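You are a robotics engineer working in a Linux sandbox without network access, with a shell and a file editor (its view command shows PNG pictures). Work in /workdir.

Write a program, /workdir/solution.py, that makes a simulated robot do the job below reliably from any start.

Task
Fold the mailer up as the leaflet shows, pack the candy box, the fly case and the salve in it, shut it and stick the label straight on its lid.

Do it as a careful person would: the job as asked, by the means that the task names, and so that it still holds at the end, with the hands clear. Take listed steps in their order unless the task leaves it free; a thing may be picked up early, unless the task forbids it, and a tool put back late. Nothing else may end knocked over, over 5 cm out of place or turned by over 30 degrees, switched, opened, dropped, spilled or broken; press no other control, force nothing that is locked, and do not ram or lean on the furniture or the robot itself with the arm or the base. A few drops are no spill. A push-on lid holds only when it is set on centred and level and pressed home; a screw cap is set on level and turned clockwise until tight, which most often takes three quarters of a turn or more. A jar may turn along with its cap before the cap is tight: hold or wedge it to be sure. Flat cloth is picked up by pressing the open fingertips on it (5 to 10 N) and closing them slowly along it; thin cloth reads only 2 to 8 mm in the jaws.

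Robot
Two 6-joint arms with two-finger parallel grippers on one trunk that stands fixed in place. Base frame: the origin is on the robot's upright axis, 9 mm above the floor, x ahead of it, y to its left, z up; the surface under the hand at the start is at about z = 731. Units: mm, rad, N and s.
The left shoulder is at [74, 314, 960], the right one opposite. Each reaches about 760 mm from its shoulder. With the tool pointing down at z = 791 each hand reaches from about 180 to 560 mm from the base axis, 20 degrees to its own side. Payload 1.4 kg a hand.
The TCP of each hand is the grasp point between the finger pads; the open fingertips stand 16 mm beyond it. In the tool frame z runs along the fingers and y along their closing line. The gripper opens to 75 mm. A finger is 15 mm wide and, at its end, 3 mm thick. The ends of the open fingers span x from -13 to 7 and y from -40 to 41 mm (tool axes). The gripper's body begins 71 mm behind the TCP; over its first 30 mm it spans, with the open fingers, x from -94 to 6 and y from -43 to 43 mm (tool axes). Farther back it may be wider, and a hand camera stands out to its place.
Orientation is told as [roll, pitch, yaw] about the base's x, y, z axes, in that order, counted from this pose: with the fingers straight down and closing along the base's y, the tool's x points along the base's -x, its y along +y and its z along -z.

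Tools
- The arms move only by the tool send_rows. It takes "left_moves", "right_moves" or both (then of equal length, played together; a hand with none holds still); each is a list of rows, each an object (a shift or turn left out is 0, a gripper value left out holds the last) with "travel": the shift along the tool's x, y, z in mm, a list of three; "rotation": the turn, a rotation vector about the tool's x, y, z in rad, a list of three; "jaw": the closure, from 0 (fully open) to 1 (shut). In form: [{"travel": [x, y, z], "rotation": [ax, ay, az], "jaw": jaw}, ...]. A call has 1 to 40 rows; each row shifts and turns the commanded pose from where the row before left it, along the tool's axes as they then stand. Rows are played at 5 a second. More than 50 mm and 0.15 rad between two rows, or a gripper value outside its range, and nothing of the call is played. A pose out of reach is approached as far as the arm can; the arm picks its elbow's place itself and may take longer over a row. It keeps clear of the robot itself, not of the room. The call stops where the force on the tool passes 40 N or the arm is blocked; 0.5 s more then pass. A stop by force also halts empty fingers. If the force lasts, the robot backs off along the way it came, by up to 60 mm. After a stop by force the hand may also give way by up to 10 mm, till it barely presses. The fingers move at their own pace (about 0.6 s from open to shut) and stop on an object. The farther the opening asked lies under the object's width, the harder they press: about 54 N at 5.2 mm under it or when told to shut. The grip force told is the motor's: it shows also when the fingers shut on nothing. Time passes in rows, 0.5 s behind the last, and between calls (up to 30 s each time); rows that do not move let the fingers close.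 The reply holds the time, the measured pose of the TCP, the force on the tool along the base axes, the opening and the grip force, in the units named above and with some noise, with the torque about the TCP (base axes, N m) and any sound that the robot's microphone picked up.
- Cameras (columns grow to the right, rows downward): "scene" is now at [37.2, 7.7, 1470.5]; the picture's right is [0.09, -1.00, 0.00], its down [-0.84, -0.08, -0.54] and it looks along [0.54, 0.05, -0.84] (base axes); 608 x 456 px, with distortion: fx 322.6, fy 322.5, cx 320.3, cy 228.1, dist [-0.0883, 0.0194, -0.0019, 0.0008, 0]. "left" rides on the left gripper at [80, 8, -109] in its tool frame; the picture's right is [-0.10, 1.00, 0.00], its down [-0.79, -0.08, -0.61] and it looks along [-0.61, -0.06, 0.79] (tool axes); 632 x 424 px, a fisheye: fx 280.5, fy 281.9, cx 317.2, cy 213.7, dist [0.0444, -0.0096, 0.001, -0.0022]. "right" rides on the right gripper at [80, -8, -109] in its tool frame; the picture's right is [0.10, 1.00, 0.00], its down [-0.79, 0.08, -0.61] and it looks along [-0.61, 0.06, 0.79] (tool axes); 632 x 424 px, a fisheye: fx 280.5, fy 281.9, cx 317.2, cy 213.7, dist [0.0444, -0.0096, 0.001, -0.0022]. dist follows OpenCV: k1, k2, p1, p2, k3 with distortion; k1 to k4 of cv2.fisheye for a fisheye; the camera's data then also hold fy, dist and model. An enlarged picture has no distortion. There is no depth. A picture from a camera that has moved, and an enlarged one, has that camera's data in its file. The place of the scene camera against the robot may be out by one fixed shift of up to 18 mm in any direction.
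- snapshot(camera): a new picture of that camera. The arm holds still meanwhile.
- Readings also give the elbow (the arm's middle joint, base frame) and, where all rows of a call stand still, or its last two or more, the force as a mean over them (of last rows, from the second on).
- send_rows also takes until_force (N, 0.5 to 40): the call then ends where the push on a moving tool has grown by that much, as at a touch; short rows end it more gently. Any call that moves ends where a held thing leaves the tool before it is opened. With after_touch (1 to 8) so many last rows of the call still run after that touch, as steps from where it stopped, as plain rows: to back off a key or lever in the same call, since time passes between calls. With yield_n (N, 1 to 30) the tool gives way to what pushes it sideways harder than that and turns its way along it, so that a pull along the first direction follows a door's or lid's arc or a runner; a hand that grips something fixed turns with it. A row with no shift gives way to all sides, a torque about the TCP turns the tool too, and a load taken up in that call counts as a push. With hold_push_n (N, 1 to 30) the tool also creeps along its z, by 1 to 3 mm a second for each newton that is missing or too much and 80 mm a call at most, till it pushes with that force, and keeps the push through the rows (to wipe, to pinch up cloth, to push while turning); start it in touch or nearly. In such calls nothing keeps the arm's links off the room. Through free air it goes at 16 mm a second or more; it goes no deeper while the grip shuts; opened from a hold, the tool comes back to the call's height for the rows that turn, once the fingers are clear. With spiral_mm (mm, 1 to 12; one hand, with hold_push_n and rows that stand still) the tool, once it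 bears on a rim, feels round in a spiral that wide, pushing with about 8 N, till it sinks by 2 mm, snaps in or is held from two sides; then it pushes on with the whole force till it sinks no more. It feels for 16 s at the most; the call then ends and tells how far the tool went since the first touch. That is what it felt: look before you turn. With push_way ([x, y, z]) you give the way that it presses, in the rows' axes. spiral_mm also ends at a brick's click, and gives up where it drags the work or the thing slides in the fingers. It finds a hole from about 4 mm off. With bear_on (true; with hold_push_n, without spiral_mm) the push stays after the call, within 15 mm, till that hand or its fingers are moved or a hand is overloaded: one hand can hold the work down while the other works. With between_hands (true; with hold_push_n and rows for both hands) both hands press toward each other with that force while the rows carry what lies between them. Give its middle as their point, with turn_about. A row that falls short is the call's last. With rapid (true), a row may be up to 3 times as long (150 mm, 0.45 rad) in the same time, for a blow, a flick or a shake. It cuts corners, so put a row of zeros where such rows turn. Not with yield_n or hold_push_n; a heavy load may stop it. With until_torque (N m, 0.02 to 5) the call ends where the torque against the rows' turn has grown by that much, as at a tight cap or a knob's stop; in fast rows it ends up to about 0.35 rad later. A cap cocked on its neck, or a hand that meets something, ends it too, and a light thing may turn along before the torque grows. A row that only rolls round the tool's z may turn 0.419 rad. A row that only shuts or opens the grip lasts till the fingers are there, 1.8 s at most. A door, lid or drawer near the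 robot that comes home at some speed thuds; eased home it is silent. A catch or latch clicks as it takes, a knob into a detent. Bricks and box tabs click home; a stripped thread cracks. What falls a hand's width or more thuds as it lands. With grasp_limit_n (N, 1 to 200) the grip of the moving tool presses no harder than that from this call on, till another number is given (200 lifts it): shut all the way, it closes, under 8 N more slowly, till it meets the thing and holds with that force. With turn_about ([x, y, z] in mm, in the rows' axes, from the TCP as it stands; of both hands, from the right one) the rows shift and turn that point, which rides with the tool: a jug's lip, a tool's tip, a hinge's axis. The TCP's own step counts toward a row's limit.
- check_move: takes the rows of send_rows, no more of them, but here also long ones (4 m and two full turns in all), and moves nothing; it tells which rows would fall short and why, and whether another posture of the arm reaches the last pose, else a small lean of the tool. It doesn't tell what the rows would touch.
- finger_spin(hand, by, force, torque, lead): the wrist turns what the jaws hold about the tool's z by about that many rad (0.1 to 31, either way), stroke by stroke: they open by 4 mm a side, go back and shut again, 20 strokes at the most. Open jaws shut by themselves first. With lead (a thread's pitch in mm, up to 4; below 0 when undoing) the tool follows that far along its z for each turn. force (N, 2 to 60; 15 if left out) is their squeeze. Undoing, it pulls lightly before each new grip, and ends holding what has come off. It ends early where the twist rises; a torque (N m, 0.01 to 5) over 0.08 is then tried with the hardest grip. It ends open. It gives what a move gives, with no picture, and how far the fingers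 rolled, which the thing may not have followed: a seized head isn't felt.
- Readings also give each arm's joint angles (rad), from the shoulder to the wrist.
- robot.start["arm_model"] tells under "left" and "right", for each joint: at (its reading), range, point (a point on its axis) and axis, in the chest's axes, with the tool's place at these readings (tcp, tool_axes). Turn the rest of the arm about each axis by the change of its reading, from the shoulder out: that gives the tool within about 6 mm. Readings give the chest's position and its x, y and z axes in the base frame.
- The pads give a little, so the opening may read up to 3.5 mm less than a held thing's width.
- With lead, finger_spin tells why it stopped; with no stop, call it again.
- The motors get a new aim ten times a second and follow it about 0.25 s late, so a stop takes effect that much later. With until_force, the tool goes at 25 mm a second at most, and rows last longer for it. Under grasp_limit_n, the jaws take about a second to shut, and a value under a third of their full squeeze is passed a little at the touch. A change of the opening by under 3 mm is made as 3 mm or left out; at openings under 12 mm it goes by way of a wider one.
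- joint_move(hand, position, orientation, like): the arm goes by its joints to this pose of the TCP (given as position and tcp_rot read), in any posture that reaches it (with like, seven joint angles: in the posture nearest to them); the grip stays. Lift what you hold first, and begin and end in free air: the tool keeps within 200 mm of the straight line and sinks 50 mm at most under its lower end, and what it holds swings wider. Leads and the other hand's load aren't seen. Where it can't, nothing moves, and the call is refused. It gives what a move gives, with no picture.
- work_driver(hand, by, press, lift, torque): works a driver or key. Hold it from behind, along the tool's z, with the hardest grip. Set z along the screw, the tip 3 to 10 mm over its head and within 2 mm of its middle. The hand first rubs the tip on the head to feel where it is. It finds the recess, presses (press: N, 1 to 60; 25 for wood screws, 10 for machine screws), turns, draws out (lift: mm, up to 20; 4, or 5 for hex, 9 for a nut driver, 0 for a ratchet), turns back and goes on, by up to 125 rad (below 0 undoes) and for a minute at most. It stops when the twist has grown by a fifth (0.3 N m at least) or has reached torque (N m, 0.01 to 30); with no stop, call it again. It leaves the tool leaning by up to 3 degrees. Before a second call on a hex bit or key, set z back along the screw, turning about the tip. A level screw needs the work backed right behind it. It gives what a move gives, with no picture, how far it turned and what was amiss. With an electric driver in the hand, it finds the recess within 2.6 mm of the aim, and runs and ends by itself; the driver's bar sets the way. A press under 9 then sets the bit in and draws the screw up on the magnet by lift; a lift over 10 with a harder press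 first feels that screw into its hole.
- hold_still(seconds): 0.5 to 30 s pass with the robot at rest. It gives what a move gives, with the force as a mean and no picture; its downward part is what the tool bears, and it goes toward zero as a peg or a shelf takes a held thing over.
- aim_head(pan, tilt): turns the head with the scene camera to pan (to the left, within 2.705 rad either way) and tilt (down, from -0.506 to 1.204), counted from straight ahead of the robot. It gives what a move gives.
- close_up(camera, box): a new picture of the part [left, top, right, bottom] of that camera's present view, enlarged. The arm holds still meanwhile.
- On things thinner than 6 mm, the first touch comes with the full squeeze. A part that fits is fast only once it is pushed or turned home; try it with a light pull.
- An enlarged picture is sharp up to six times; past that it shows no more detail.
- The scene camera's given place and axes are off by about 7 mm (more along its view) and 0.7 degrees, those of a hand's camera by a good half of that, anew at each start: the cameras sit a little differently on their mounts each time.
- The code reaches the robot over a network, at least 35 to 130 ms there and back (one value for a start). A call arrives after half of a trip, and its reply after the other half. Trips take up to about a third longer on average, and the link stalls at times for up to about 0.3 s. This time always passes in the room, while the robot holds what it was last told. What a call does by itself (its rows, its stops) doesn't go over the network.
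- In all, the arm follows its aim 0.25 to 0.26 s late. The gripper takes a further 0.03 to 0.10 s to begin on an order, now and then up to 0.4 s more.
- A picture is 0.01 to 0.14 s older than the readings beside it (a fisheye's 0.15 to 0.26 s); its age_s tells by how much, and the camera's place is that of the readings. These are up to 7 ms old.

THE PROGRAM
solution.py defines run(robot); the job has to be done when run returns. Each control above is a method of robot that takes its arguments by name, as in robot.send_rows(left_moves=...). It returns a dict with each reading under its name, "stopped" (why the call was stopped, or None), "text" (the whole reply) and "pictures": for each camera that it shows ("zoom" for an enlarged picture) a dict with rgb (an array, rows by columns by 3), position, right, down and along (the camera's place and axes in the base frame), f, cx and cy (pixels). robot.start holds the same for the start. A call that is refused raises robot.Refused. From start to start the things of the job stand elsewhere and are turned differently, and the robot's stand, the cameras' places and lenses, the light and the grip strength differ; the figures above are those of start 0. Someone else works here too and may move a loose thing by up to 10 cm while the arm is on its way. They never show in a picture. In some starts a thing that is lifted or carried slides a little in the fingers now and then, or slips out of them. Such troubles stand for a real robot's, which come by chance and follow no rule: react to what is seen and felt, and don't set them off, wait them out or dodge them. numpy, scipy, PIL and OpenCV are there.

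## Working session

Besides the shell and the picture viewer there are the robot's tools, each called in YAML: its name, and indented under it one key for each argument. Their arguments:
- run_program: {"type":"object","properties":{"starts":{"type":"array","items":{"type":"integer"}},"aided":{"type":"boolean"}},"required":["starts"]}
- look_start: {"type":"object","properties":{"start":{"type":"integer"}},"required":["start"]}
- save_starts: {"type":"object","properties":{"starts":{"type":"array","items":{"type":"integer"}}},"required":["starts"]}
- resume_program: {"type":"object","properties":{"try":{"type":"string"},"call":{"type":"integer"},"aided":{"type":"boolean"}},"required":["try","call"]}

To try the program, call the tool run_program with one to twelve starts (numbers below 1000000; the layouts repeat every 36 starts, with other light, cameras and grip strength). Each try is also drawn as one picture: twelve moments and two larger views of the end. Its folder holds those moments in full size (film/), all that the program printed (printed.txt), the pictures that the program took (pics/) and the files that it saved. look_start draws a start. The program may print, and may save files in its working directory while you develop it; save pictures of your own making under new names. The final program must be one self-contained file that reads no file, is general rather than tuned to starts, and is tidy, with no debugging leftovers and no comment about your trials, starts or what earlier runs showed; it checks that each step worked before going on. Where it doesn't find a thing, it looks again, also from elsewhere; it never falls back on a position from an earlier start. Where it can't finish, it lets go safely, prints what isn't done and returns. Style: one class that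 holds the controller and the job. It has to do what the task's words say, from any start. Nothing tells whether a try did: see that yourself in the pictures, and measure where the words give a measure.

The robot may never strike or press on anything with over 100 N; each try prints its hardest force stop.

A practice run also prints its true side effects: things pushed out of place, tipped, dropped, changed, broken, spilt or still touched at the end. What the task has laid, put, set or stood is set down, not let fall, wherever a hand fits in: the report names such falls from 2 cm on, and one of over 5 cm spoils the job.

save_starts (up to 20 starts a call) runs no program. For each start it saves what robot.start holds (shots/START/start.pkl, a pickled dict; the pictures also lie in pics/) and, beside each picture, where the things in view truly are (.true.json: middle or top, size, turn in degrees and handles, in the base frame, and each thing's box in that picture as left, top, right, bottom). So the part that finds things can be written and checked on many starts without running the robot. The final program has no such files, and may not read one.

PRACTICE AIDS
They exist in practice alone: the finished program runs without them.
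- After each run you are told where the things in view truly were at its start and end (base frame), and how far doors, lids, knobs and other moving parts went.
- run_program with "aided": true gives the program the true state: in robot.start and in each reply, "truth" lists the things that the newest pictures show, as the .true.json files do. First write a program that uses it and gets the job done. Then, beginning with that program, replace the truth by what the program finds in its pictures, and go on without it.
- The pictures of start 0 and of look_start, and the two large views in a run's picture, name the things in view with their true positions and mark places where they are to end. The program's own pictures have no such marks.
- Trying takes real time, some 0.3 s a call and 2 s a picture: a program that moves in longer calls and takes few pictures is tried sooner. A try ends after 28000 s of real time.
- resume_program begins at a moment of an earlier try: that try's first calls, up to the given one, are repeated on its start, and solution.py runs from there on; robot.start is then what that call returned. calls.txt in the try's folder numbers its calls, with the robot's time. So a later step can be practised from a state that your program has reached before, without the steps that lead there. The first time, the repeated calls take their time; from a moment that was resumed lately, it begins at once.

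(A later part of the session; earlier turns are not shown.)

```bash
cd /workdir && ls
```

```text
a.png
an1.py
an2.py
an3.py
an4.py
b.png
base.py
cal_all.pkl
card.py
ctl.py
dev.py
dry.py
e.py
e1.py
geo.py
job.py
last.sh
m0.png
m1.png
m2.png
mk.py
mont.py
off.py
pics
rect.py
runs
shots
solution.py
start0
summ.py
t.py
top.py
vis.py
```

```bash
cd /workdir && cat base.py card.py vis.py
```

```text
import numpy as np
import cv2
from scipy.optimize import least_squares
from scipy.spatial.transform import Rotation as Rot

DOWN = np.diag([-1.0, 1.0, -1.0])
HANDS = ("left", "right")
TIP = 16.0


def unit(v):
    v = np.asarray(v, float)
    return v / np.linalg.norm(v, axis=-1, keepdims=True)


def turn(axis, degrees):
    return cv2.Rodrigues(unit(axis) * np.radians(degrees))[0]


def frame(place=(0, 0, 0), axes=None):
    T = np.eye(4)
    T[:3, 3] = place
    if axes is not None:
        T[:3, :3] = axes
    return T


def small(x):
    """The frame for a shift and a rotation vector."""
    return frame(x[:3], cv2.Rodrigues(np.array(x[3:6], float))[0])


def rotvec(R):
    return Rot.from_matrix(R[:3, :3]).as_rotvec()


def inv(T):
    return frame(-T[:3, :3].T @ T[:3, 3], T[:3, :3].T)


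def put(T, points):
    return np.asarray(points, float) @ T[:3, :3].T + T[:3, 3]


def about(point, axis, degrees):
    R = turn(axis, degrees)
    return frame(np.asarray(point, float) - R @ point, R)


def between(A, B, t):
    R = cv2.Rodrigues(rotvec(A[:3, :3].T @ B[:3, :3]) * t)[0]
    return frame(A[:3, 3] + t * (B[:3, 3] - A[:3, 3]), A[:3, :3] @ R)


def camera_frame(pic):
    return frame(pic["position"], Rot.from_matrix(np.array([pic["right"], pic["down"], pic["along"]]).T).as_matrix())


def project(pic, points):
    """Pixels of points that are given in the camera's frame."""
    x, y, z = np.moveaxis(np.asarray(points, float), -1, 0)
    k = pic.get("dist")
    if pic.get("model") == "fisheye":
        r = np.maximum(np.hypot(x, y), 1e-9)
        a = np.minimum(np.arctan2(r, z), 1.5)
        s = a * (1 + k[0] * a**2 + k[1] * a**4 + k[2] * a**6 + k[3] * a**8) / r
        u, v = x * s, y * s
    else:
        u, v = x / np.maximum(z, 1.0), y / np.maximum(z, 1.0)
        if k is not None:
            q = u * u + v * v
            s = 1 + k[0] * q + k[1] * q * q + k[4] * q**3
            u, v = (u * s + 2 * k[2] * u * v + k[3] * (q + 2 * u * u),
                    v * s + k[2] * (q + 2 * v * v) + 2 * k[3] * u * v)
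    return np.stack([pic["cx"] + pic["f"] * u, pic["cy"] + pic.get("fy", pic["f"]) * v], -1)


def rays(pic, pixels):
    """Unit rays in the camera's frame through pixels."""
    p = np.asarray(pixels, float).reshape(-1, 1, 2)
    K = np.array([[pic["f"], 0, pic["cx"]], [0, pic.get("fy", pic["f"]), pic["cy"]], [0, 0, 1]])
    k = np.array(pic.get("dist", np.zeros(5)), float)
    undo = cv2.fisheye.undistortPoints if pic.get("model") == "fisheye" else cv2.undistortPoints
    return unit(np.c_[undo(p, K, k)[:, 0], np.ones(len(p))])


def sample(image, pixels):
    p = np.asarray(pixels, np.float32)
    out = cv2.remap(image, p.reshape(-1, p.shape[-2], 2), None, cv2.INTER_LINEAR)
    return out.reshape(p.shape[:-1] + image.shape[2:])


JOINTS = [0, 1, 3, 4, 5, 6]


def arm_model(start, hand):
    m = start["arm_model"][hand]
    chest = np.array(start["chest position"])
    return dict(error=np.zeros((5, 6)), at=np.array(m["at"])[JOINTS], range=np.array(m["range"])[JOINTS],
                point=np.array(m["point"])[JOINTS] + chest, axis=unit(np.array(m["axis"])[JOINTS]),
                tool=frame(m["tcp"] + chest, Rot.from_matrix(np.array(m["tool_axes"]).T).as_matrix()))


def forward(arm, q):
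    """The tool's frame, its Jacobian and the joints' places."""
    T = np.eye(4)
    axes, points = [], []
    for p, a, angle in zip(arm["point"], arm["axis"], q - arm["at"]):
        axes.append(T[:3, :3] @ a)
        points.append(put(T, p))
        R = cv2.Rodrigues(a * angle)[0]
        T = T @ frame(p - R @ p, R)
    T = T @ arm["tool"]
    axes, points = np.array(axes), np.array(points)
    return T, np.vstack([np.cross(axes, T[:3, 3] - points).T, axes.T]), points


def weight_torques(T, J, points):
    """About what the arm's own weight puts on each joint, in N m."""
    masses = [(1, 1.5, points[1:3].mean(0)), (2, 1.0, points[2:4].mean(0)), (3, 0.45, points[4]),
              (4, 0.4, points[5]), (5, 0.7, put(T, [-40, 0, -90]))]
    torques = np.zeros(6)
    for last, mass, centre in masses:
        lever = centre - points
        torques[:last + 1] += 0.0098 * mass * (J[4] * lever[:, 0] - J[3] * lever[:, 1])[:last + 1]
    return torques


FLEX = np.array([1.5, 1.0, 1.5, 5, 5, 5]) / 1000
PLAY = 0.003


def true_tool(arm, q, push=None, error=None):
    """Where the tool really is at the motor angles q: base, joint zeros, sag and play corrected."""
    e = arm["error"] if error is None else error
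    T, J, points = forward(arm, q)
    g = weight_torques(T, J, points)
    q = q + e[1] + e[2] * g + e[3] * np.tanh(g / 0.1)
    if push is not None:
        load = -J[:3].T @ push / 1000
        q = q + FLEX * load + PLAY * (np.tanh((g + load) / 0.1) - np.tanh(g / 0.1))
    return small(e[0]) @ forward(arm, q)[0]


def inverse(arm, goal, q):
    """Joint angles near q for a tool frame, and by how much (mm) they miss it."""
    weight = np.array([1, 1, 1, 200, 200, 200.0])
    for _ in range(40):
        T, J, _ = forward(arm, q)
        miss = weight * np.r_[goal[:3, 3] - T[:3, 3], cv2.Rodrigues(goal[:3, :3] @ T[:3, :3].T)[0].ravel()]
        if np.linalg.norm(miss) < 0.05:
            break
        J = J * weight[:, None]
        step = np.linalg.solve(J.T @ J + 20 * np.eye(6), J.T @ miss)
        q = np.clip(q + step * min(1, 0.4 / np.abs(step).max()), *arm["range"].T)
    return q, float(np.linalg.norm(miss))


def string(a, b, radius, count):
    return np.c_[np.linspace(a, b, count), np.full(count, radius)]


HAND_BALLS = np.vstack([string([-44, 0, -100], [-44, 0, -166], 33, 4), string([-10, 0, -118], [65, 0, -118], 8, 6),
                        [[86, 0, -118, 20]], string([-3, 0, 8], [-8, 0, -60], 9, 6), string([-3, 0, 8], [-78, 0, -62], 9, 8)]
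                       + [string([x, -33, -78], [x, 33, -78], 13, 4) for x in (-4, -30, -58, -84)])


def arm_balls(arm, q):
    """Balls (x, y, z, radius) that fill the hand, the wrist and the forearm."""
    T, J, points = forward(arm, q)
    hub = put(T, [-44, 0, -166])
    out = unit(points[4] - hub)
    balls = np.vstack([np.c_[put(T, HAND_BALLS[:, :3]), HAND_BALLS[:, 3]], string(points[2], points[3], 45, 7),
                       string(hub + 40 * out, hub + 72 * out, 36, 2), string(points[3], hub + 40 * out, 38, 3)])
    balls[:, :3] = put(true_tool(arm, q) @ inv(T), balls[:, :3])
    return balls


def ball_gap(a, b):
    return float((np.linalg.norm(a[:, None, :3] - b[None, :, :3], axis=2) - a[:, None, 3] - b[None, :, 3]).min())
def across(x, angle):
    """The fold about a crease that runs across the mailer at x."""
    return about([x, 0, 0], [0, -np.sign(x), 0], angle)


def alongside(y, angle):
    """The fold about a crease that runs along the mailer at y."""
    return about([0, y, 0], [np.sign(y), 0, 0], angle)


def both_halves(half):
    return half + [(x, -y) for x, y in half[::-1] if y]


# The blank's panels in its own frame (x toward the lid, y to the left): parent, fold, crease and outline.
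PANELS = {
    "base": (None, None, 0, both_halves([(-51.5, 93.3), (51.5, 93.3)])),
    "front": ("base", across, -51.5, both_halves([(-98.5, 0), (-100.5, 6.5), (-104.5, 10), (-109, 11.3), (-109, 90), (-51.5, 90)])),
    "back": ("base", across, 51.5, both_halves([(51.5, 90), (109.6, 90)])),
    "lid": ("back", across, 109.6, both_halves([(109.6, 82.2), (209.1, 82.2)])),
    "tuck": ("lid", across, 209.1, both_halves([(209.1, 76.7), (241, 76.7), (248.5, 75.2), (255, 71), (259.3, 64.5), (260.8, 56.7)])),
}
for side, s in (("left", 1), ("right", -1)):
    for name, parent, crease, outline in [
            ("front ear", "front", 90, [(-107, 90), (-105.5, 113), (-91.5, 136.5), (-58.5, 136.5), (-55, 133), (-55, 90)]),
            ("back ear", "back", 90, [(55, 90), (55, 133), (58.5, 136.5), (91.5, 136.5), (105.5, 113), (107, 90)]),
            ("wing", "lid", 82.2, [(111.5, 82.2), (116, 94.5), (124, 106), (133, 115), (146, 125), (156, 130), (185.5, 130), (202, 82.2)]),
            ("outer", "base", 93.3, [(-52.5, 93.3), (-52.5, 151.3), (52.5, 151.3), (52.5, 93.3)]),
            ("top", side + " outer", 151.3, [(-48.5, 151.3), (-48.5, 158.2), (48.5, 158.2), (48.5, 151.3)]),
            ("inner", side + " top", 158.2, [(-48.5, 158.2), (-45, 213.5), (45, 213.5), (48.5, 158.2)])]:
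        PANELS[side + " " + name] = (parent, alongside, s * crease, [(x, s * y) for x, y in outline[::s]])


def panel_frames(folds):
    """Where the folds (degrees by panel) have taken each panel from its place in the flat blank."""
    frames = {}
    for name, (parent, fold, crease, _) in PANELS.items():
        frames[name] = frames[parent] @ fold(crease, folds.get(name, 0.0)) if parent else np.eye(4)
    return frames
HALF_OUTLINE = [(-98.5, 0), (-100.5, 6.5), (-104.5, 10), (-109, 11.3), (-109, 90), (-107, 92), (-105.5, 113),
                (-91.5, 136.5), (-58.5, 136.5), (-55, 133), (-52.5, 135), (-52.5, 151.3), (-48.5, 152), (-45, 213.5),
                (45, 213.5), (48.5, 152), (52.5, 151.3), (52.5, 135), (55, 133), (58.5, 136.5), (91.5, 136.5),
                (105.5, 113), (107, 92), (111.5, 82.2), (116, 94.5), (124, 106), (133, 115), (146, 125), (156, 130),
                (185.5, 130), (202, 82.2), (209.1, 82.2), (209.5, 76.7), (241, 76.7), (248.5, 75.2), (255, 71),
                (259.3, 64.5), (260.8, 56.7)]
OUTLINE = np.array(HALF_OUTLINE + [(x, -y) for x, y in HALF_OUTLINE[:0:-1]], float)


def along_edges(polygon, spacing=5.0):
    """Points on the longer edges of a clockwise polygon, with their outward normals."""
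    points, normals = [], []
    for a, b in zip(polygon, np.roll(polygon, -1, 0)):
        length = np.linalg.norm(b - a)
        n = int((length - 2) / spacing)
        for t in (np.arange(n) + 1) / (n + 1):
            points.append([*(a + t * (b - a)), 0])
            normals.append([(a[1] - b[1]) / length, (b[0] - a[0]) / length, 0])
    return np.array(points), np.array(normals)


def greenness(pic):
    if "green" not in pic:
        rgb = cv2.GaussianBlur(pic["rgb"].astype(np.float32), (0, 0), 0.7)
        pic["green"] = (rgb[..., 1] - rgb[..., 0]) / (rgb[..., 1] + rgb[..., 0] + 20)
    return pic["green"]


def find_edges(pic, T, points, normals, reach):
    """Where green gives way to wood near the projected points: pixels, normals, which were found."""
    P = put(T, points)
    p = project(pic, P)
    t = unit(project(pic, put(T, points + np.cross(normals, [0, 0, 1]))) - p + 1e-9)
    n = np.c_[t[:, 1], -t[:, 0]]
    n *= np.sign(np.sum(n * (project(pic, put(T, points + normals)) - p), 1))[:, None]
    s = np.arange(-reach - 3, reach + 3.1, 0.5)
    g = sample(greenness(pic), p[:, None] + s[:, None] * n[:, None])
    inside, outside = g[:, :-12], g[:, 12:]
    score = (g[:, 4:-8] - g[:, 8:-4]) * (inside > 0.06) * (outside < -0.025)
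    k = np.argmax(score * (1 - 0.3 * np.abs(s[6:-6]) / reach), 1)
    i = np.arange(len(p))
    window = g[i[:, None], k[:, None] + np.arange(13)]
    share = (window - window[:, -1:]) / np.maximum(window[:, :1] - window[:, -1:], 1e-3)
    offset = s[k] + 0.5 * (np.clip(share, 0, 1).sum(1) - 0.5)
    return p + offset[:, None] * n, n, (score[i, k] > 0.05) & (unit(P)[:, 2] > 0.45)


def fit_outline(pic, T, reaches=(25, 15, 8, 4, 3)):
    """The flat blank's frame in the camera's, from a guess T; also how many edge points agree."""
    points, normals = along_edges(OUTLINE)
    points[:, 2] = np.where(np.sum((inv(T)[:3, 3] - points) * normals, 1) > 0, 0.0, 1.5)
    x = np.zeros(6)
    for reach in reaches:
        q, n, ok = find_edges(pic, small(x) @ T, points, normals, reach)

        def miss(x):
            d = np.sum((project(pic, put(small(x) @ T, points[ok])) - q[ok]) * n[ok], 1)
            return np.r_[d, x[:3] / 15, x[3:] / 0.08]
        fit = least_squares(miss, x, loss="cauchy", f_scale=reach / 4, x_scale=[1, 1, 1, .005, .005, .005])
        x = fit.x
    return small(x) @ T, int(np.sum(np.abs(fit.fun[:-6]) < 1)), int(ok.sum())


def match_outline(pic, T, yaws, span):
    """A rough frame of the flat blank in the plane z = 0 of the frame T, as the camera has it."""
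    cell = 5.0
    ticks = np.arange(-span - 300, span + 301, cell)
    x, y = np.meshgrid(ticks, ticks)
    P = put(T, np.dstack([x, y, 0 * x]))
    g = sample(greenness(pic), project(pic, P)) * (unit(P)[..., 2] > 0.5)
    seen = (g > 0.08).astype(np.float32) - (g < -0.04)
    best = (-np.inf, None)
    for yaw in yaws:
        R = turn([0, 0, 1], yaw)
        shape = np.zeros((121, 121), np.float32)
        cv2.fillPoly(shape, [np.round(OUTLINE @ R[:2, :2].T / cell + 60).astype(np.int32)], 1)
        shape = 2 * shape - cv2.dilate(shape, np.ones((13, 13)))
        _, score, _, (i, j) = cv2.minMaxLoc(cv2.matchTemplate(seen, shape, cv2.TM_CCORR))
        if score > best[0]:
            best = (score, frame([i * cell - span, j * cell - span, 0], R))
    return T @ best[1]
```

```bash
cd /workdir && cat ctl.py job.py
```

```text
FRICTION_LAG = np.array([4.5, 13, 9, 10, 8, 8]) / 1000
STIFFNESS = np.array([80, 80, 80, 10, 10, 10.0])
SIDE = {"left": 1, "right": -1}
OTHER = {"left": "right", "right": "left"}
PARK = {h: frame([215, SIDE[h] * 400, 1000], DOWN) for h in HANDS}
ERROR_SPREAD = np.array([[20, 20, 20, .02, .02, .03], [.01, .02, .02, .04, .04, .08], [0, .001, .002, .006, .006, 0],
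                         [0, 0, 0, .004, .004, .002], [4, 4, 4, .01, .01, .01]])


class Trouble(Exception):
    """A step that did not work."""


class Ctl:
    def __init__(self, robot):
        self.robot = robot
        self.state = robot.start
        self.arm = {h: arm_model(robot.start, h) for h in HANDS}
        self.sent = {h: self.reading(h) for h in HANDS}
        self.q = {h: self.motors(h) for h in HANDS}
        self.goal = dict(self.sent)
        self.box = np.eye(4)
        self.way = {h: np.zeros(6) for h in HANDS}
        self.trim = {h: np.zeros(6) for h in HANDS}
        self.push = {h: np.zeros(3) for h in HANDS}

    def reading(self, hand):
        R = Rot.from_euler("xyz", self.state[hand + "_tcp_rot"]).as_matrix()
        return frame(self.state[hand + "_position"], R @ DOWN)

    def motors(self, hand):
        return inverse(self.arm[hand], self.reading(hand), np.array(self.state[hand + "_joint angles"])[JOINTS])[0]

    def tool(self, hand):
        return true_tool(self.arm[hand], self.motors(hand), -np.array(self.state[hand + "_wrist_force"]) * self.push[hand].any())

    def solve(self, hand, goal, q, push=None):
        """Motor angles that bring the real tool to goal, and the miss in mm."""
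        arm = self.arm[hand]
        for _ in range(4):
            before = q
            q, miss = inverse(arm, goal @ inv(true_tool(arm, q, push)) @ forward(arm, q)[0], q)
            if np.abs(q - before).max() < 0.02:
                break
        return q, miss

    def move(self, paths, speed=150, jaw=None, push=None, rest=0, **options):
        """Lead the hands along their lists of frames, together. push: the force (N) to end with."""
        paths = {h: p if isinstance(p, list) else [p] for h, p in paths.items()}
        jaw, push = jaw or {}, push or {}
        legs = max([len(p) for p in paths.values()] + [1])
        for h in [*jaw, *push]:
            paths.setdefault(h, [self.goal[h]] * legs)
        forces = {h: np.broadcast_to(push.get(h, (0, 0, 0)), (legs, 3)) @ self.box[:3, :3].T for h in paths}
        plan, gap, worst = {h: [] for h in paths}, 99, 0
        for leg in range(legs):
            gaps = [inv(self.goal[h]) @ path[leg] for h, path in paths.items()]
            count = 1 + int(max(max(np.linalg.norm(D[:3, 3]) / (speed / 5),
                                    np.linalg.norm(rotvec(D)) / min(0.12, speed / 400)) for D in gaps))
            for h, path in paths.items():
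                first, force = self.goal[h], self.push[h]
                for t in np.arange(1, count + 1) / count:
                    self.goal[h] = between(first, path[leg], t)
                    self.push[h] = force + t * (forces[h][leg] - force)
                    q, miss = self.solve(h, self.goal[h], self.q[h], self.push[h])
                    if miss > 2:
                        worst = max(worst, miss)
                    self.way[h] = np.clip(self.way[h] + (q - self.q[h]) / 0.003, -1, 1)
                    self.trim[h] *= np.exp(-np.abs(q - self.q[h]) / 0.05)
                    self.q[h] = q
                    plan[h].append(self.aim(h))
                gap = min(gap, ball_gap(*[arm_balls(self.arm[h], self.q[h]) for h in HANDS]))
        if gap < 12 or worst:
            print("   gap", round(gap), "reach", round(worst))
        self.play(plan, jaw, rest, **options)

    def aim(self, hand):
        """The pose to command so that the motors come to self.q, against friction and the wanted push."""
        arm, q = self.arm[hand], self.q[hand]
        give = forward(arm, q)[1][:3].T @ self.push[hand] / 1000 / STIFFNESS
        return forward(arm, np.clip(q + FRICTION_LAG * self.way[hand] + self.trim[hand] + give, *arm["range"].T))[0]

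    def play(self, plan, jaw, rest=0, **options):
        rows = {h: [] for h in plan}
        for poses in zip(*plan.values()):
            gaps = [inv(self.sent[h]) @ T for h, T in zip(plan, poses)]
            parts = 1 + int(max(max(np.linalg.norm(D[:3, 3]) / 49, np.linalg.norm(rotvec(D)) / 0.148) for D in gaps))
            for h, T in zip(plan, poses):
                for left in range(parts, 0, -1):
                    step = between(self.sent[h], T, 1 / left)
                    D, self.sent[h] = inv(self.sent[h]) @ step, step
                    rows[h].append({"travel": D[:3, 3].tolist(), "rotation": rotvec(D).tolist()})
        for h, opening in jaw.items():
            rows[h][0]["jaw"] = float(np.clip(1 - opening / 75, 0, 1))
        rows = {h + "_moves": r + [{}] * rest for h, r in rows.items()}
        for i in range(0, len(next(iter(rows.values()))), 40):
            self.state = self.robot.send_rows(**{key: r[i:i + 40] for key, r in rows.items()}, **options)
            for l in self.state['text'].split('\n'):
                if not l.startswith(('left_','right_','left joints','right joints','clock','chest','head')): print('  !',l)
            if self.state["stopped"]:
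                raise Trouble("a move was stopped: %s" % self.state["stopped"])

    def settle(self, *hands, within=1.2):
        """Take out what friction has left between the goal and the tool, in free air."""
        for _ in range(4):
            off = [h for h in hands if np.linalg.norm(self.tool(h)[:3, 3] - self.goal[h][:3, 3]) > within]
            if not off:
                return
            for h in off:
                gap = self.q[h] - self.motors(h)
                back = (gap * self.way[h] < 0) & (np.abs(gap) > 0.0015)
                self.trim[h] = np.where(back, 0, self.trim[h] + 0.8 * gap)
                self.way[h] = np.where(back, 0.8 * np.sign(gap), self.way[h])
            self.play({h: [self.aim(h)] for h in off}, {})

    def at(self, point, axes, tip=(0, 0, TIP)):
        """The tool frame with these axes that has its point tip at point, both in the mailer's frame."""
        return self.box @ frame(point, axes) @ frame(-np.array(tip, float))

    def joint_move(self, hand, pose):
        angles = Rot.from_matrix(pose[:3, :3] @ DOWN).as_euler("xyz")
        self.state = self.robot.joint_move(hand=hand, position=pose[:3, 3].tolist(), orientation=angles.tolist(),
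                                           like=self.state[hand + "_joint angles"])
        self.sent[hand] = pose
        self.q[hand] = inverse(self.arm[hand], pose, self.motors(hand))[0]
        self.goal[hand] = true_tool(self.arm[hand], self.q[hand])

    def look(self, point, radius):
        """An enlarged picture of the head's camera round a point; pic["T"] maps the world into it."""
        P = put(self.scene["T"], point)
        u, v = project(self.scene, P)
        half = max(radius * self.scene["f"] / P[2], 38)
        height, width = self.scene["rgb"].shape[:2]
        box = np.clip([u - half * 4 / 3, v - half, u + half * 4 / 3, v + half], 0, [width, height] * 2)
        self.last = self.robot.close_up(camera="scene", box=[int(b) for b in box])
        pic = dict(self.last["pictures"]["zoom"])
        pic["T"] = inv(self.level @ camera_frame(pic))
        return pic

    def find_blank(self):
        self.move({h: [frame([215, self.goal[h][1, 3], 1000], DOWN), PARK[h]] for h in HANDS}, speed=220)
        for h in HANDS:
            self.joint_move(h, frame([0, 0, 15]) @ PARK[h])
        self.state = self.robot.aim_head(pan=0.08, tilt=1.05)
        self.scene = dict(self.robot.snapshot(camera="scene")["pictures"]["scene"])
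        self.level = np.eye(4)
        C = camera_frame(self.scene)
        self.scene["T"] = inv(C)
        rough = C @ match_outline(self.scene, inv(C) @ frame([420, 0, 741]), range(0, 360, 5), 300)
        pic = self.look(put(rough, [50, 0, 0]), 240)
        T, good, _ = fit_outline(pic, pic["T"] @ rough)
        box = inv(pic["T"]) @ T
        self.box = frame(box[:3, 3], turn([0, 0, 1], heading(box)))
        self.level = self.box @ inv(box)
        self.scene["T"] = inv(self.level @ C)
        print('blank', self.box[:3, 3], heading(box), good)

    def fingertips(self, pics):
        """The pixels of the two open fingertips: the top ends of what looks alike in all the pictures."""
        pic = pics[0]
        tint = np.std([greenness(p) for p in pics], 0) + np.mean([np.abs(greenness(p) - np.median(greenness(p)[360:400, 280:360])) for p in pics], 0)
        tips = []
        for u, v in project(pic, put(inv(pic["mount"]), FINGERTIPS)):
            du, dv = np.meshgrid(np.arange(-30, 30, 0.25), np.arange(-25, 45, 0.25))
            patch = sample(tint, np.dstack([u + du, v + dv]))
            dark = patch < (np.percentile(patch[-60:], 15) + np.median(patch[:100, 80:160])) / 2
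            _, labels, stats, _ = cv2.connectedComponentsWithStats(dark.astype(np.uint8))
            finger = labels == 1 + np.argmax(stats[1:, 4])
            top = dv[finger].min()
            tips.append([u + du[finger & (dv < top + 2.5)].mean(), v + top])
        return np.array(tips)

    def calibrate(self, hand):
        """Find the arm's errors from views of the flat blank through the hand's own camera."""
        arm, s = self.arm[hand], SIDE[hand]
        views, pics = [], []
        shift = np.eye(4)
        centre = put(self.box, [40, 0, 0])
        for yaw, inward, forward_, dx, dy, height in CALIBRATION_VIEWS:
            R = turn([1, 0, 0], -s * inward) @ turn([0, 1, 0], -forward_) @ turn([0, 0, 1], -s * yaw) @ DOWN
            for nearer in (0, 40, 80, 120, 160):
                place = centre + [dx, s * dy, height]
                goal = frame(place + nearer * unit((arm["point"][0] - place) * [1, 1, 0]), R)
                if self.solve(hand, goal, self.q[hand])[1] < 1:
                    break
            else:
                continue
            self.move({hand: goal}, speed=220, rest=1)
            pic = dict(self.robot.snapshot(camera=hand)["pictures"][hand])
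            C = camera_frame(pic)
            pic["mount"] = inv(self.reading(hand)) @ C
            pics.append(pic)
            guess = inv(C) @ shift @ self.box
            T, good, found = fit_outline(pic, match_outline(pic, guess, range(-9, 10, 3), 60))
            print(hand, good, found)
            if good > 70 and good > 0.85 * found:
                views.append((self.motors(hand), self.box @ inv(T)))
        mount = between(pics[0]["mount"], pics[-1]["mount"], 0.5)
        tips = self.fingertips(pics)

        def miss(x):
            e = x.reshape(5, 6) * ERROR_SPREAD
            K = mount @ small(e[4])
            out = [x * 0.6, (project(pic, put(inv(K), FINGERTIPS)) - tips).ravel() * 1.5]
            for q, C in views:
                E = K @ inv(C) @ true_tool(arm, q, error=e)
                out += [E[:3, 3], rotvec(E) * 200]
            return np.concatenate(out)
        fit = least_squares(miss, np.zeros(30), loss="soft_l1", f_scale=1.5, max_nfev=25)
        arm["error"] = fit.x.reshape(5, 6) * ERROR_SPREAD
        arm["mount"] = mount @ small(arm["error"][4])
        print(hand, 'cal', fit.fun[30:34].round(1), fit.fun[34:].reshape(-1, 6).std(0).round(2), '\n', fit.x.reshape(5, 6).round(1))
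        self.goal[hand] = true_tool(arm, self.q[hand])
        self.move({hand: PARK[hand]}, speed=220)


def lean(yaw=0.0, left=0.0, ahead=0.0):
    """Tool axes: fingers down, turned by yaw, then swung to point to the left and ahead (degrees)."""
    return turn([1, 0, 0], left) @ turn([0, 1, 0], -ahead) @ turn([0, 0, 1], yaw) @ DOWN


def heading(T):
    return float(np.degrees(np.arctan2(T[1, 0], T[0, 0])))


FINGERTIPS = [[6.5, -39.3, 16], [6.5, 39.3, 16]]
CALIBRATION_VIEWS = [(0, 0, 0, -50, 30, 170), (-35, 20, 10, -60, 100, 130), (-10, 42, 0, -60, 150, 125),
                     (15, 35, 25, -130, 80, 125), (20, 0, 30, -160, 0, 125), (45, 10, 5, -60, -20, 125),
                     (60, -8, -8, -10, 130, 125), (90, 28, 0, -30, 170, 125), (90, 10, 30, -110, 60, 125),
                     (130, 25, 15, -20, 90, 140)]
def polar(hinge, angle, r, off=0.0):
    """(outward, up) of a point r along a flap at this angle, off behind its inner face."""
    c, s = np.cos(np.radians(angle)), np.sin(np.radians(angle))
    return hinge + r * c + off * s, 1.5 + r * s - off * c


def steps(a, b, step=15):
    return np.linspace(a, b, 2 + int(abs(b - a) / step))[1:]


class Job(Ctl):
    def pose(self, hand, point, tilt=(0, 0, 0), tip=(0, 0, TIP)):
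        """A tool frame, written for the left hand and mirrored for the right. tilt: yaw, inward, ahead."""
        s = SIDE[hand]
        return self.at(np.multiply(point, [1, s, 1]), lean(-s * tilt[0], -s * tilt[1], tilt[2]), np.multiply(tip, [1, s, 1]))

    def go(self, hand, points, tilt=(0, 0, 0), tip=(0, 0, TIP), speed=120, push=(0, 0, 0), jaw=None, rest=0, **options):
        points = np.atleast_2d(points)
        tilts = np.broadcast_to(tilt, points.shape)
        self.move({hand: [self.pose(hand, p, t, tip) for p, t in zip(points, tilts)]}, speed,
                  None if jaw is None else {hand: jaw}, {hand: np.multiply(push, [1, SIDE[hand], 1])}, rest, **options)

    def wait(self, seconds):
        self.state = self.robot.hold_still(seconds=seconds)

    def press(self, hand, x, y, tilt, force=20):
        self.go(hand, [(x, y, 30), (x, y, 7)], tilt, jaw=0)
        self.go(hand, [(x, y, 1.5)] * 3, tilt, speed=20, push=[(0, 0, -4), (0, 0, -force / 2), (0, 0, -force)])

    def lift_edge(self, hand, x, hinge, length, ahead=0):
        tilt, tip = (0, 0, ahead), (0, -3, TIP)
        edge = hinge + length
        self.go(hand, [(x, edge + 5, 25), (x, edge + 4.5, 6)], tilt, tip, 80, jaw=0)
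        self.go(hand, (x, edge + 3.5, -0.5), tilt, tip, 20, (0, 0, -1)); self.rep(hand, 'down')
        self.go(hand, (x, edge, -0.5), tilt, tip, 6, (0, -7, 0)); self.rep(hand, 'edge')
        angles = [10, 22, 36, 50]
        self.go(hand, [(x, *polar(hinge, a, length, 2)) for a in angles], tilt, tip, 50,
                [(0, *np.subtract(polar(0, a, -6.5, -min(2.5, a / 6)), (0, 1.5))) for a in angles], rest=6)
        self.rep(hand, 'up'); self.see('up', 130)
        self.go(hand, [(x, *polar(hinge, 50, length + d, 2)) for d in (0, 20)], tilt, tip, 60)

    def fold_flap(self, hand, x, hinge, length, angle, ahead=0, hold=0, force=2.5):
        tilt, tip = (0, 0, ahead), (0, -3, TIP)
        path = [(x, hinge + length + 8, 25), (x, hinge + length + 5, 5)]
        path += [(x, y, max(z - 16, 5)) for y, z in (polar(hinge, a, length, 3) for a in (20, 35, 50, 65))]
        angles = steps(70, angle)
        path += [(x, *polar(hinge, a, length - 13, 3)) for a in angles]
        push = [(0, 0, 0)] * 3 + [(0, -force / 2, 0)] * 3
        push += [(0, -force * np.sin(np.radians(a)), force * np.cos(np.radians(a))) for a in angles]
        self.go(hand, path, tilt, tip, 70, push, rest=5 * hold)

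    def sweep(self, hand, place, angles, tilt, tip=(0, 0, TIP), force=0.0, speed=70, **options):
        """Lead the tip through place(angle), pushing along its way."""
        ahead = np.sign(angles[-1] - angles[0])
        pushes = [force * unit(np.subtract(place(a + ahead), place(a))) for a in angles]
        self.go(hand, [place(a) for a in angles], tilt, tip, speed, pushes, **options)

    def give(self, hand, way):
        """How many mm a newton pushes the tool back along this way of the mailer's frame."""
        lever = forward(self.arm[hand], self.q[hand])[1][:3].T @ self.box[:3, :3] @ way
        return float(np.sum(lever**2 / STIFFNESS)) / 1000

    def tip(self, hand, tip=(0, 0, TIP)):
        mirror = [1, SIDE[hand], 1]
        return put(inv(self.box) @ self.tool(hand), np.multiply(tip, mirror)) * mirror

    def bend(self, hand, place, angles, tilt, tip=(0, 0, TIP), force=3.0, most=9.0, way=None):
        """Lead the tip through place(angle) step by step, pushing as hard as it takes to keep up."""
        tilts = np.broadcast_to(tilt, (len(angles), 3))
        for angle, tilt in [*zip(angles, tilts), (angles[-1], tilts[-1])]:
            along = unit(np.subtract(place(angle + 1), place(angle)) if way is None else way(angle))
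            self.go(hand, place(angle), tilt, tip, 70, force * along)
            lag = (place(angle) - self.tip(hand, tip)) @ along
            print('    bend %.0f f=%.1f lag %.1f' % (angle, force, lag), self.tip(hand, tip) - place(angle))
            force = np.clip(force + 0.8 * lag / self.give(hand, along), 0, most)
        return lag

    def refit_blank(self, guess):
        pic = self.look(put(guess, [40, 0, 0]), 230)
        T = match_outline(pic, pic["T"] @ guess, range(-12, 13, 3), 60)
        box = inv(pic["T"]) @ fit_outline(pic, T)[0]
        eye = inv(pic["T"])[:3, 3]
        place = eye + (box[:3, 3] - eye) * (guess[2, 3] - eye[2]) / (box[2, 3] - eye[2])
        self.box = frame(place, turn([0, 0, 1], heading(box)))

    def slide(self, centre, angle):
        """One stroke: two fingertips take the middle of the flat blank to centre and turn it by angle."""
        before, start = self.box, put(self.box, MIDDLE)
        self.box = frame(start)
        shift = np.r_[centre[:2] - start[:2], 0]
        tilt = (50, 25, 12)

        def spot(h, t, z=1.5):
            return t * shift + turn([0, 0, 1], (t - 0.5) * angle) @ [0, 95 * SIDE[h], z]

        def poses(places):
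            return {h: [self.pose(h, spot(h, t, z) * [1, SIDE[h], 1], tilt) for t, z in places] for h in HANDS}
        self.move(poses([(0, 120), (0, 8)]), 200, jaw=dict.fromkeys(HANDS, 0))
        self.move(poses([(0, 1.5)]), 20, push=dict.fromkeys(HANDS, (0, 0, -4)))
        times = np.r_[0.01, np.linspace(0, 1, 7)[1:]]
        self.move(poses([(t, 1.5) for t in times]), 60,
                  push={h: [3 * unit(spot(h, t + 0.01) - spot(h, t)) + [0, 0, -4] for t in times] for h in HANDS})
        self.rep('left'); self.rep('right')
        self.move(poses([(1, 4), (1, 120)]), 150)
        self.move(PARK, 220)
        self.refit_blank(frame(shift) @ about(start, [0, 0, 1], angle) @ before)


MIDDLE = (38.6, 0, 0)
```

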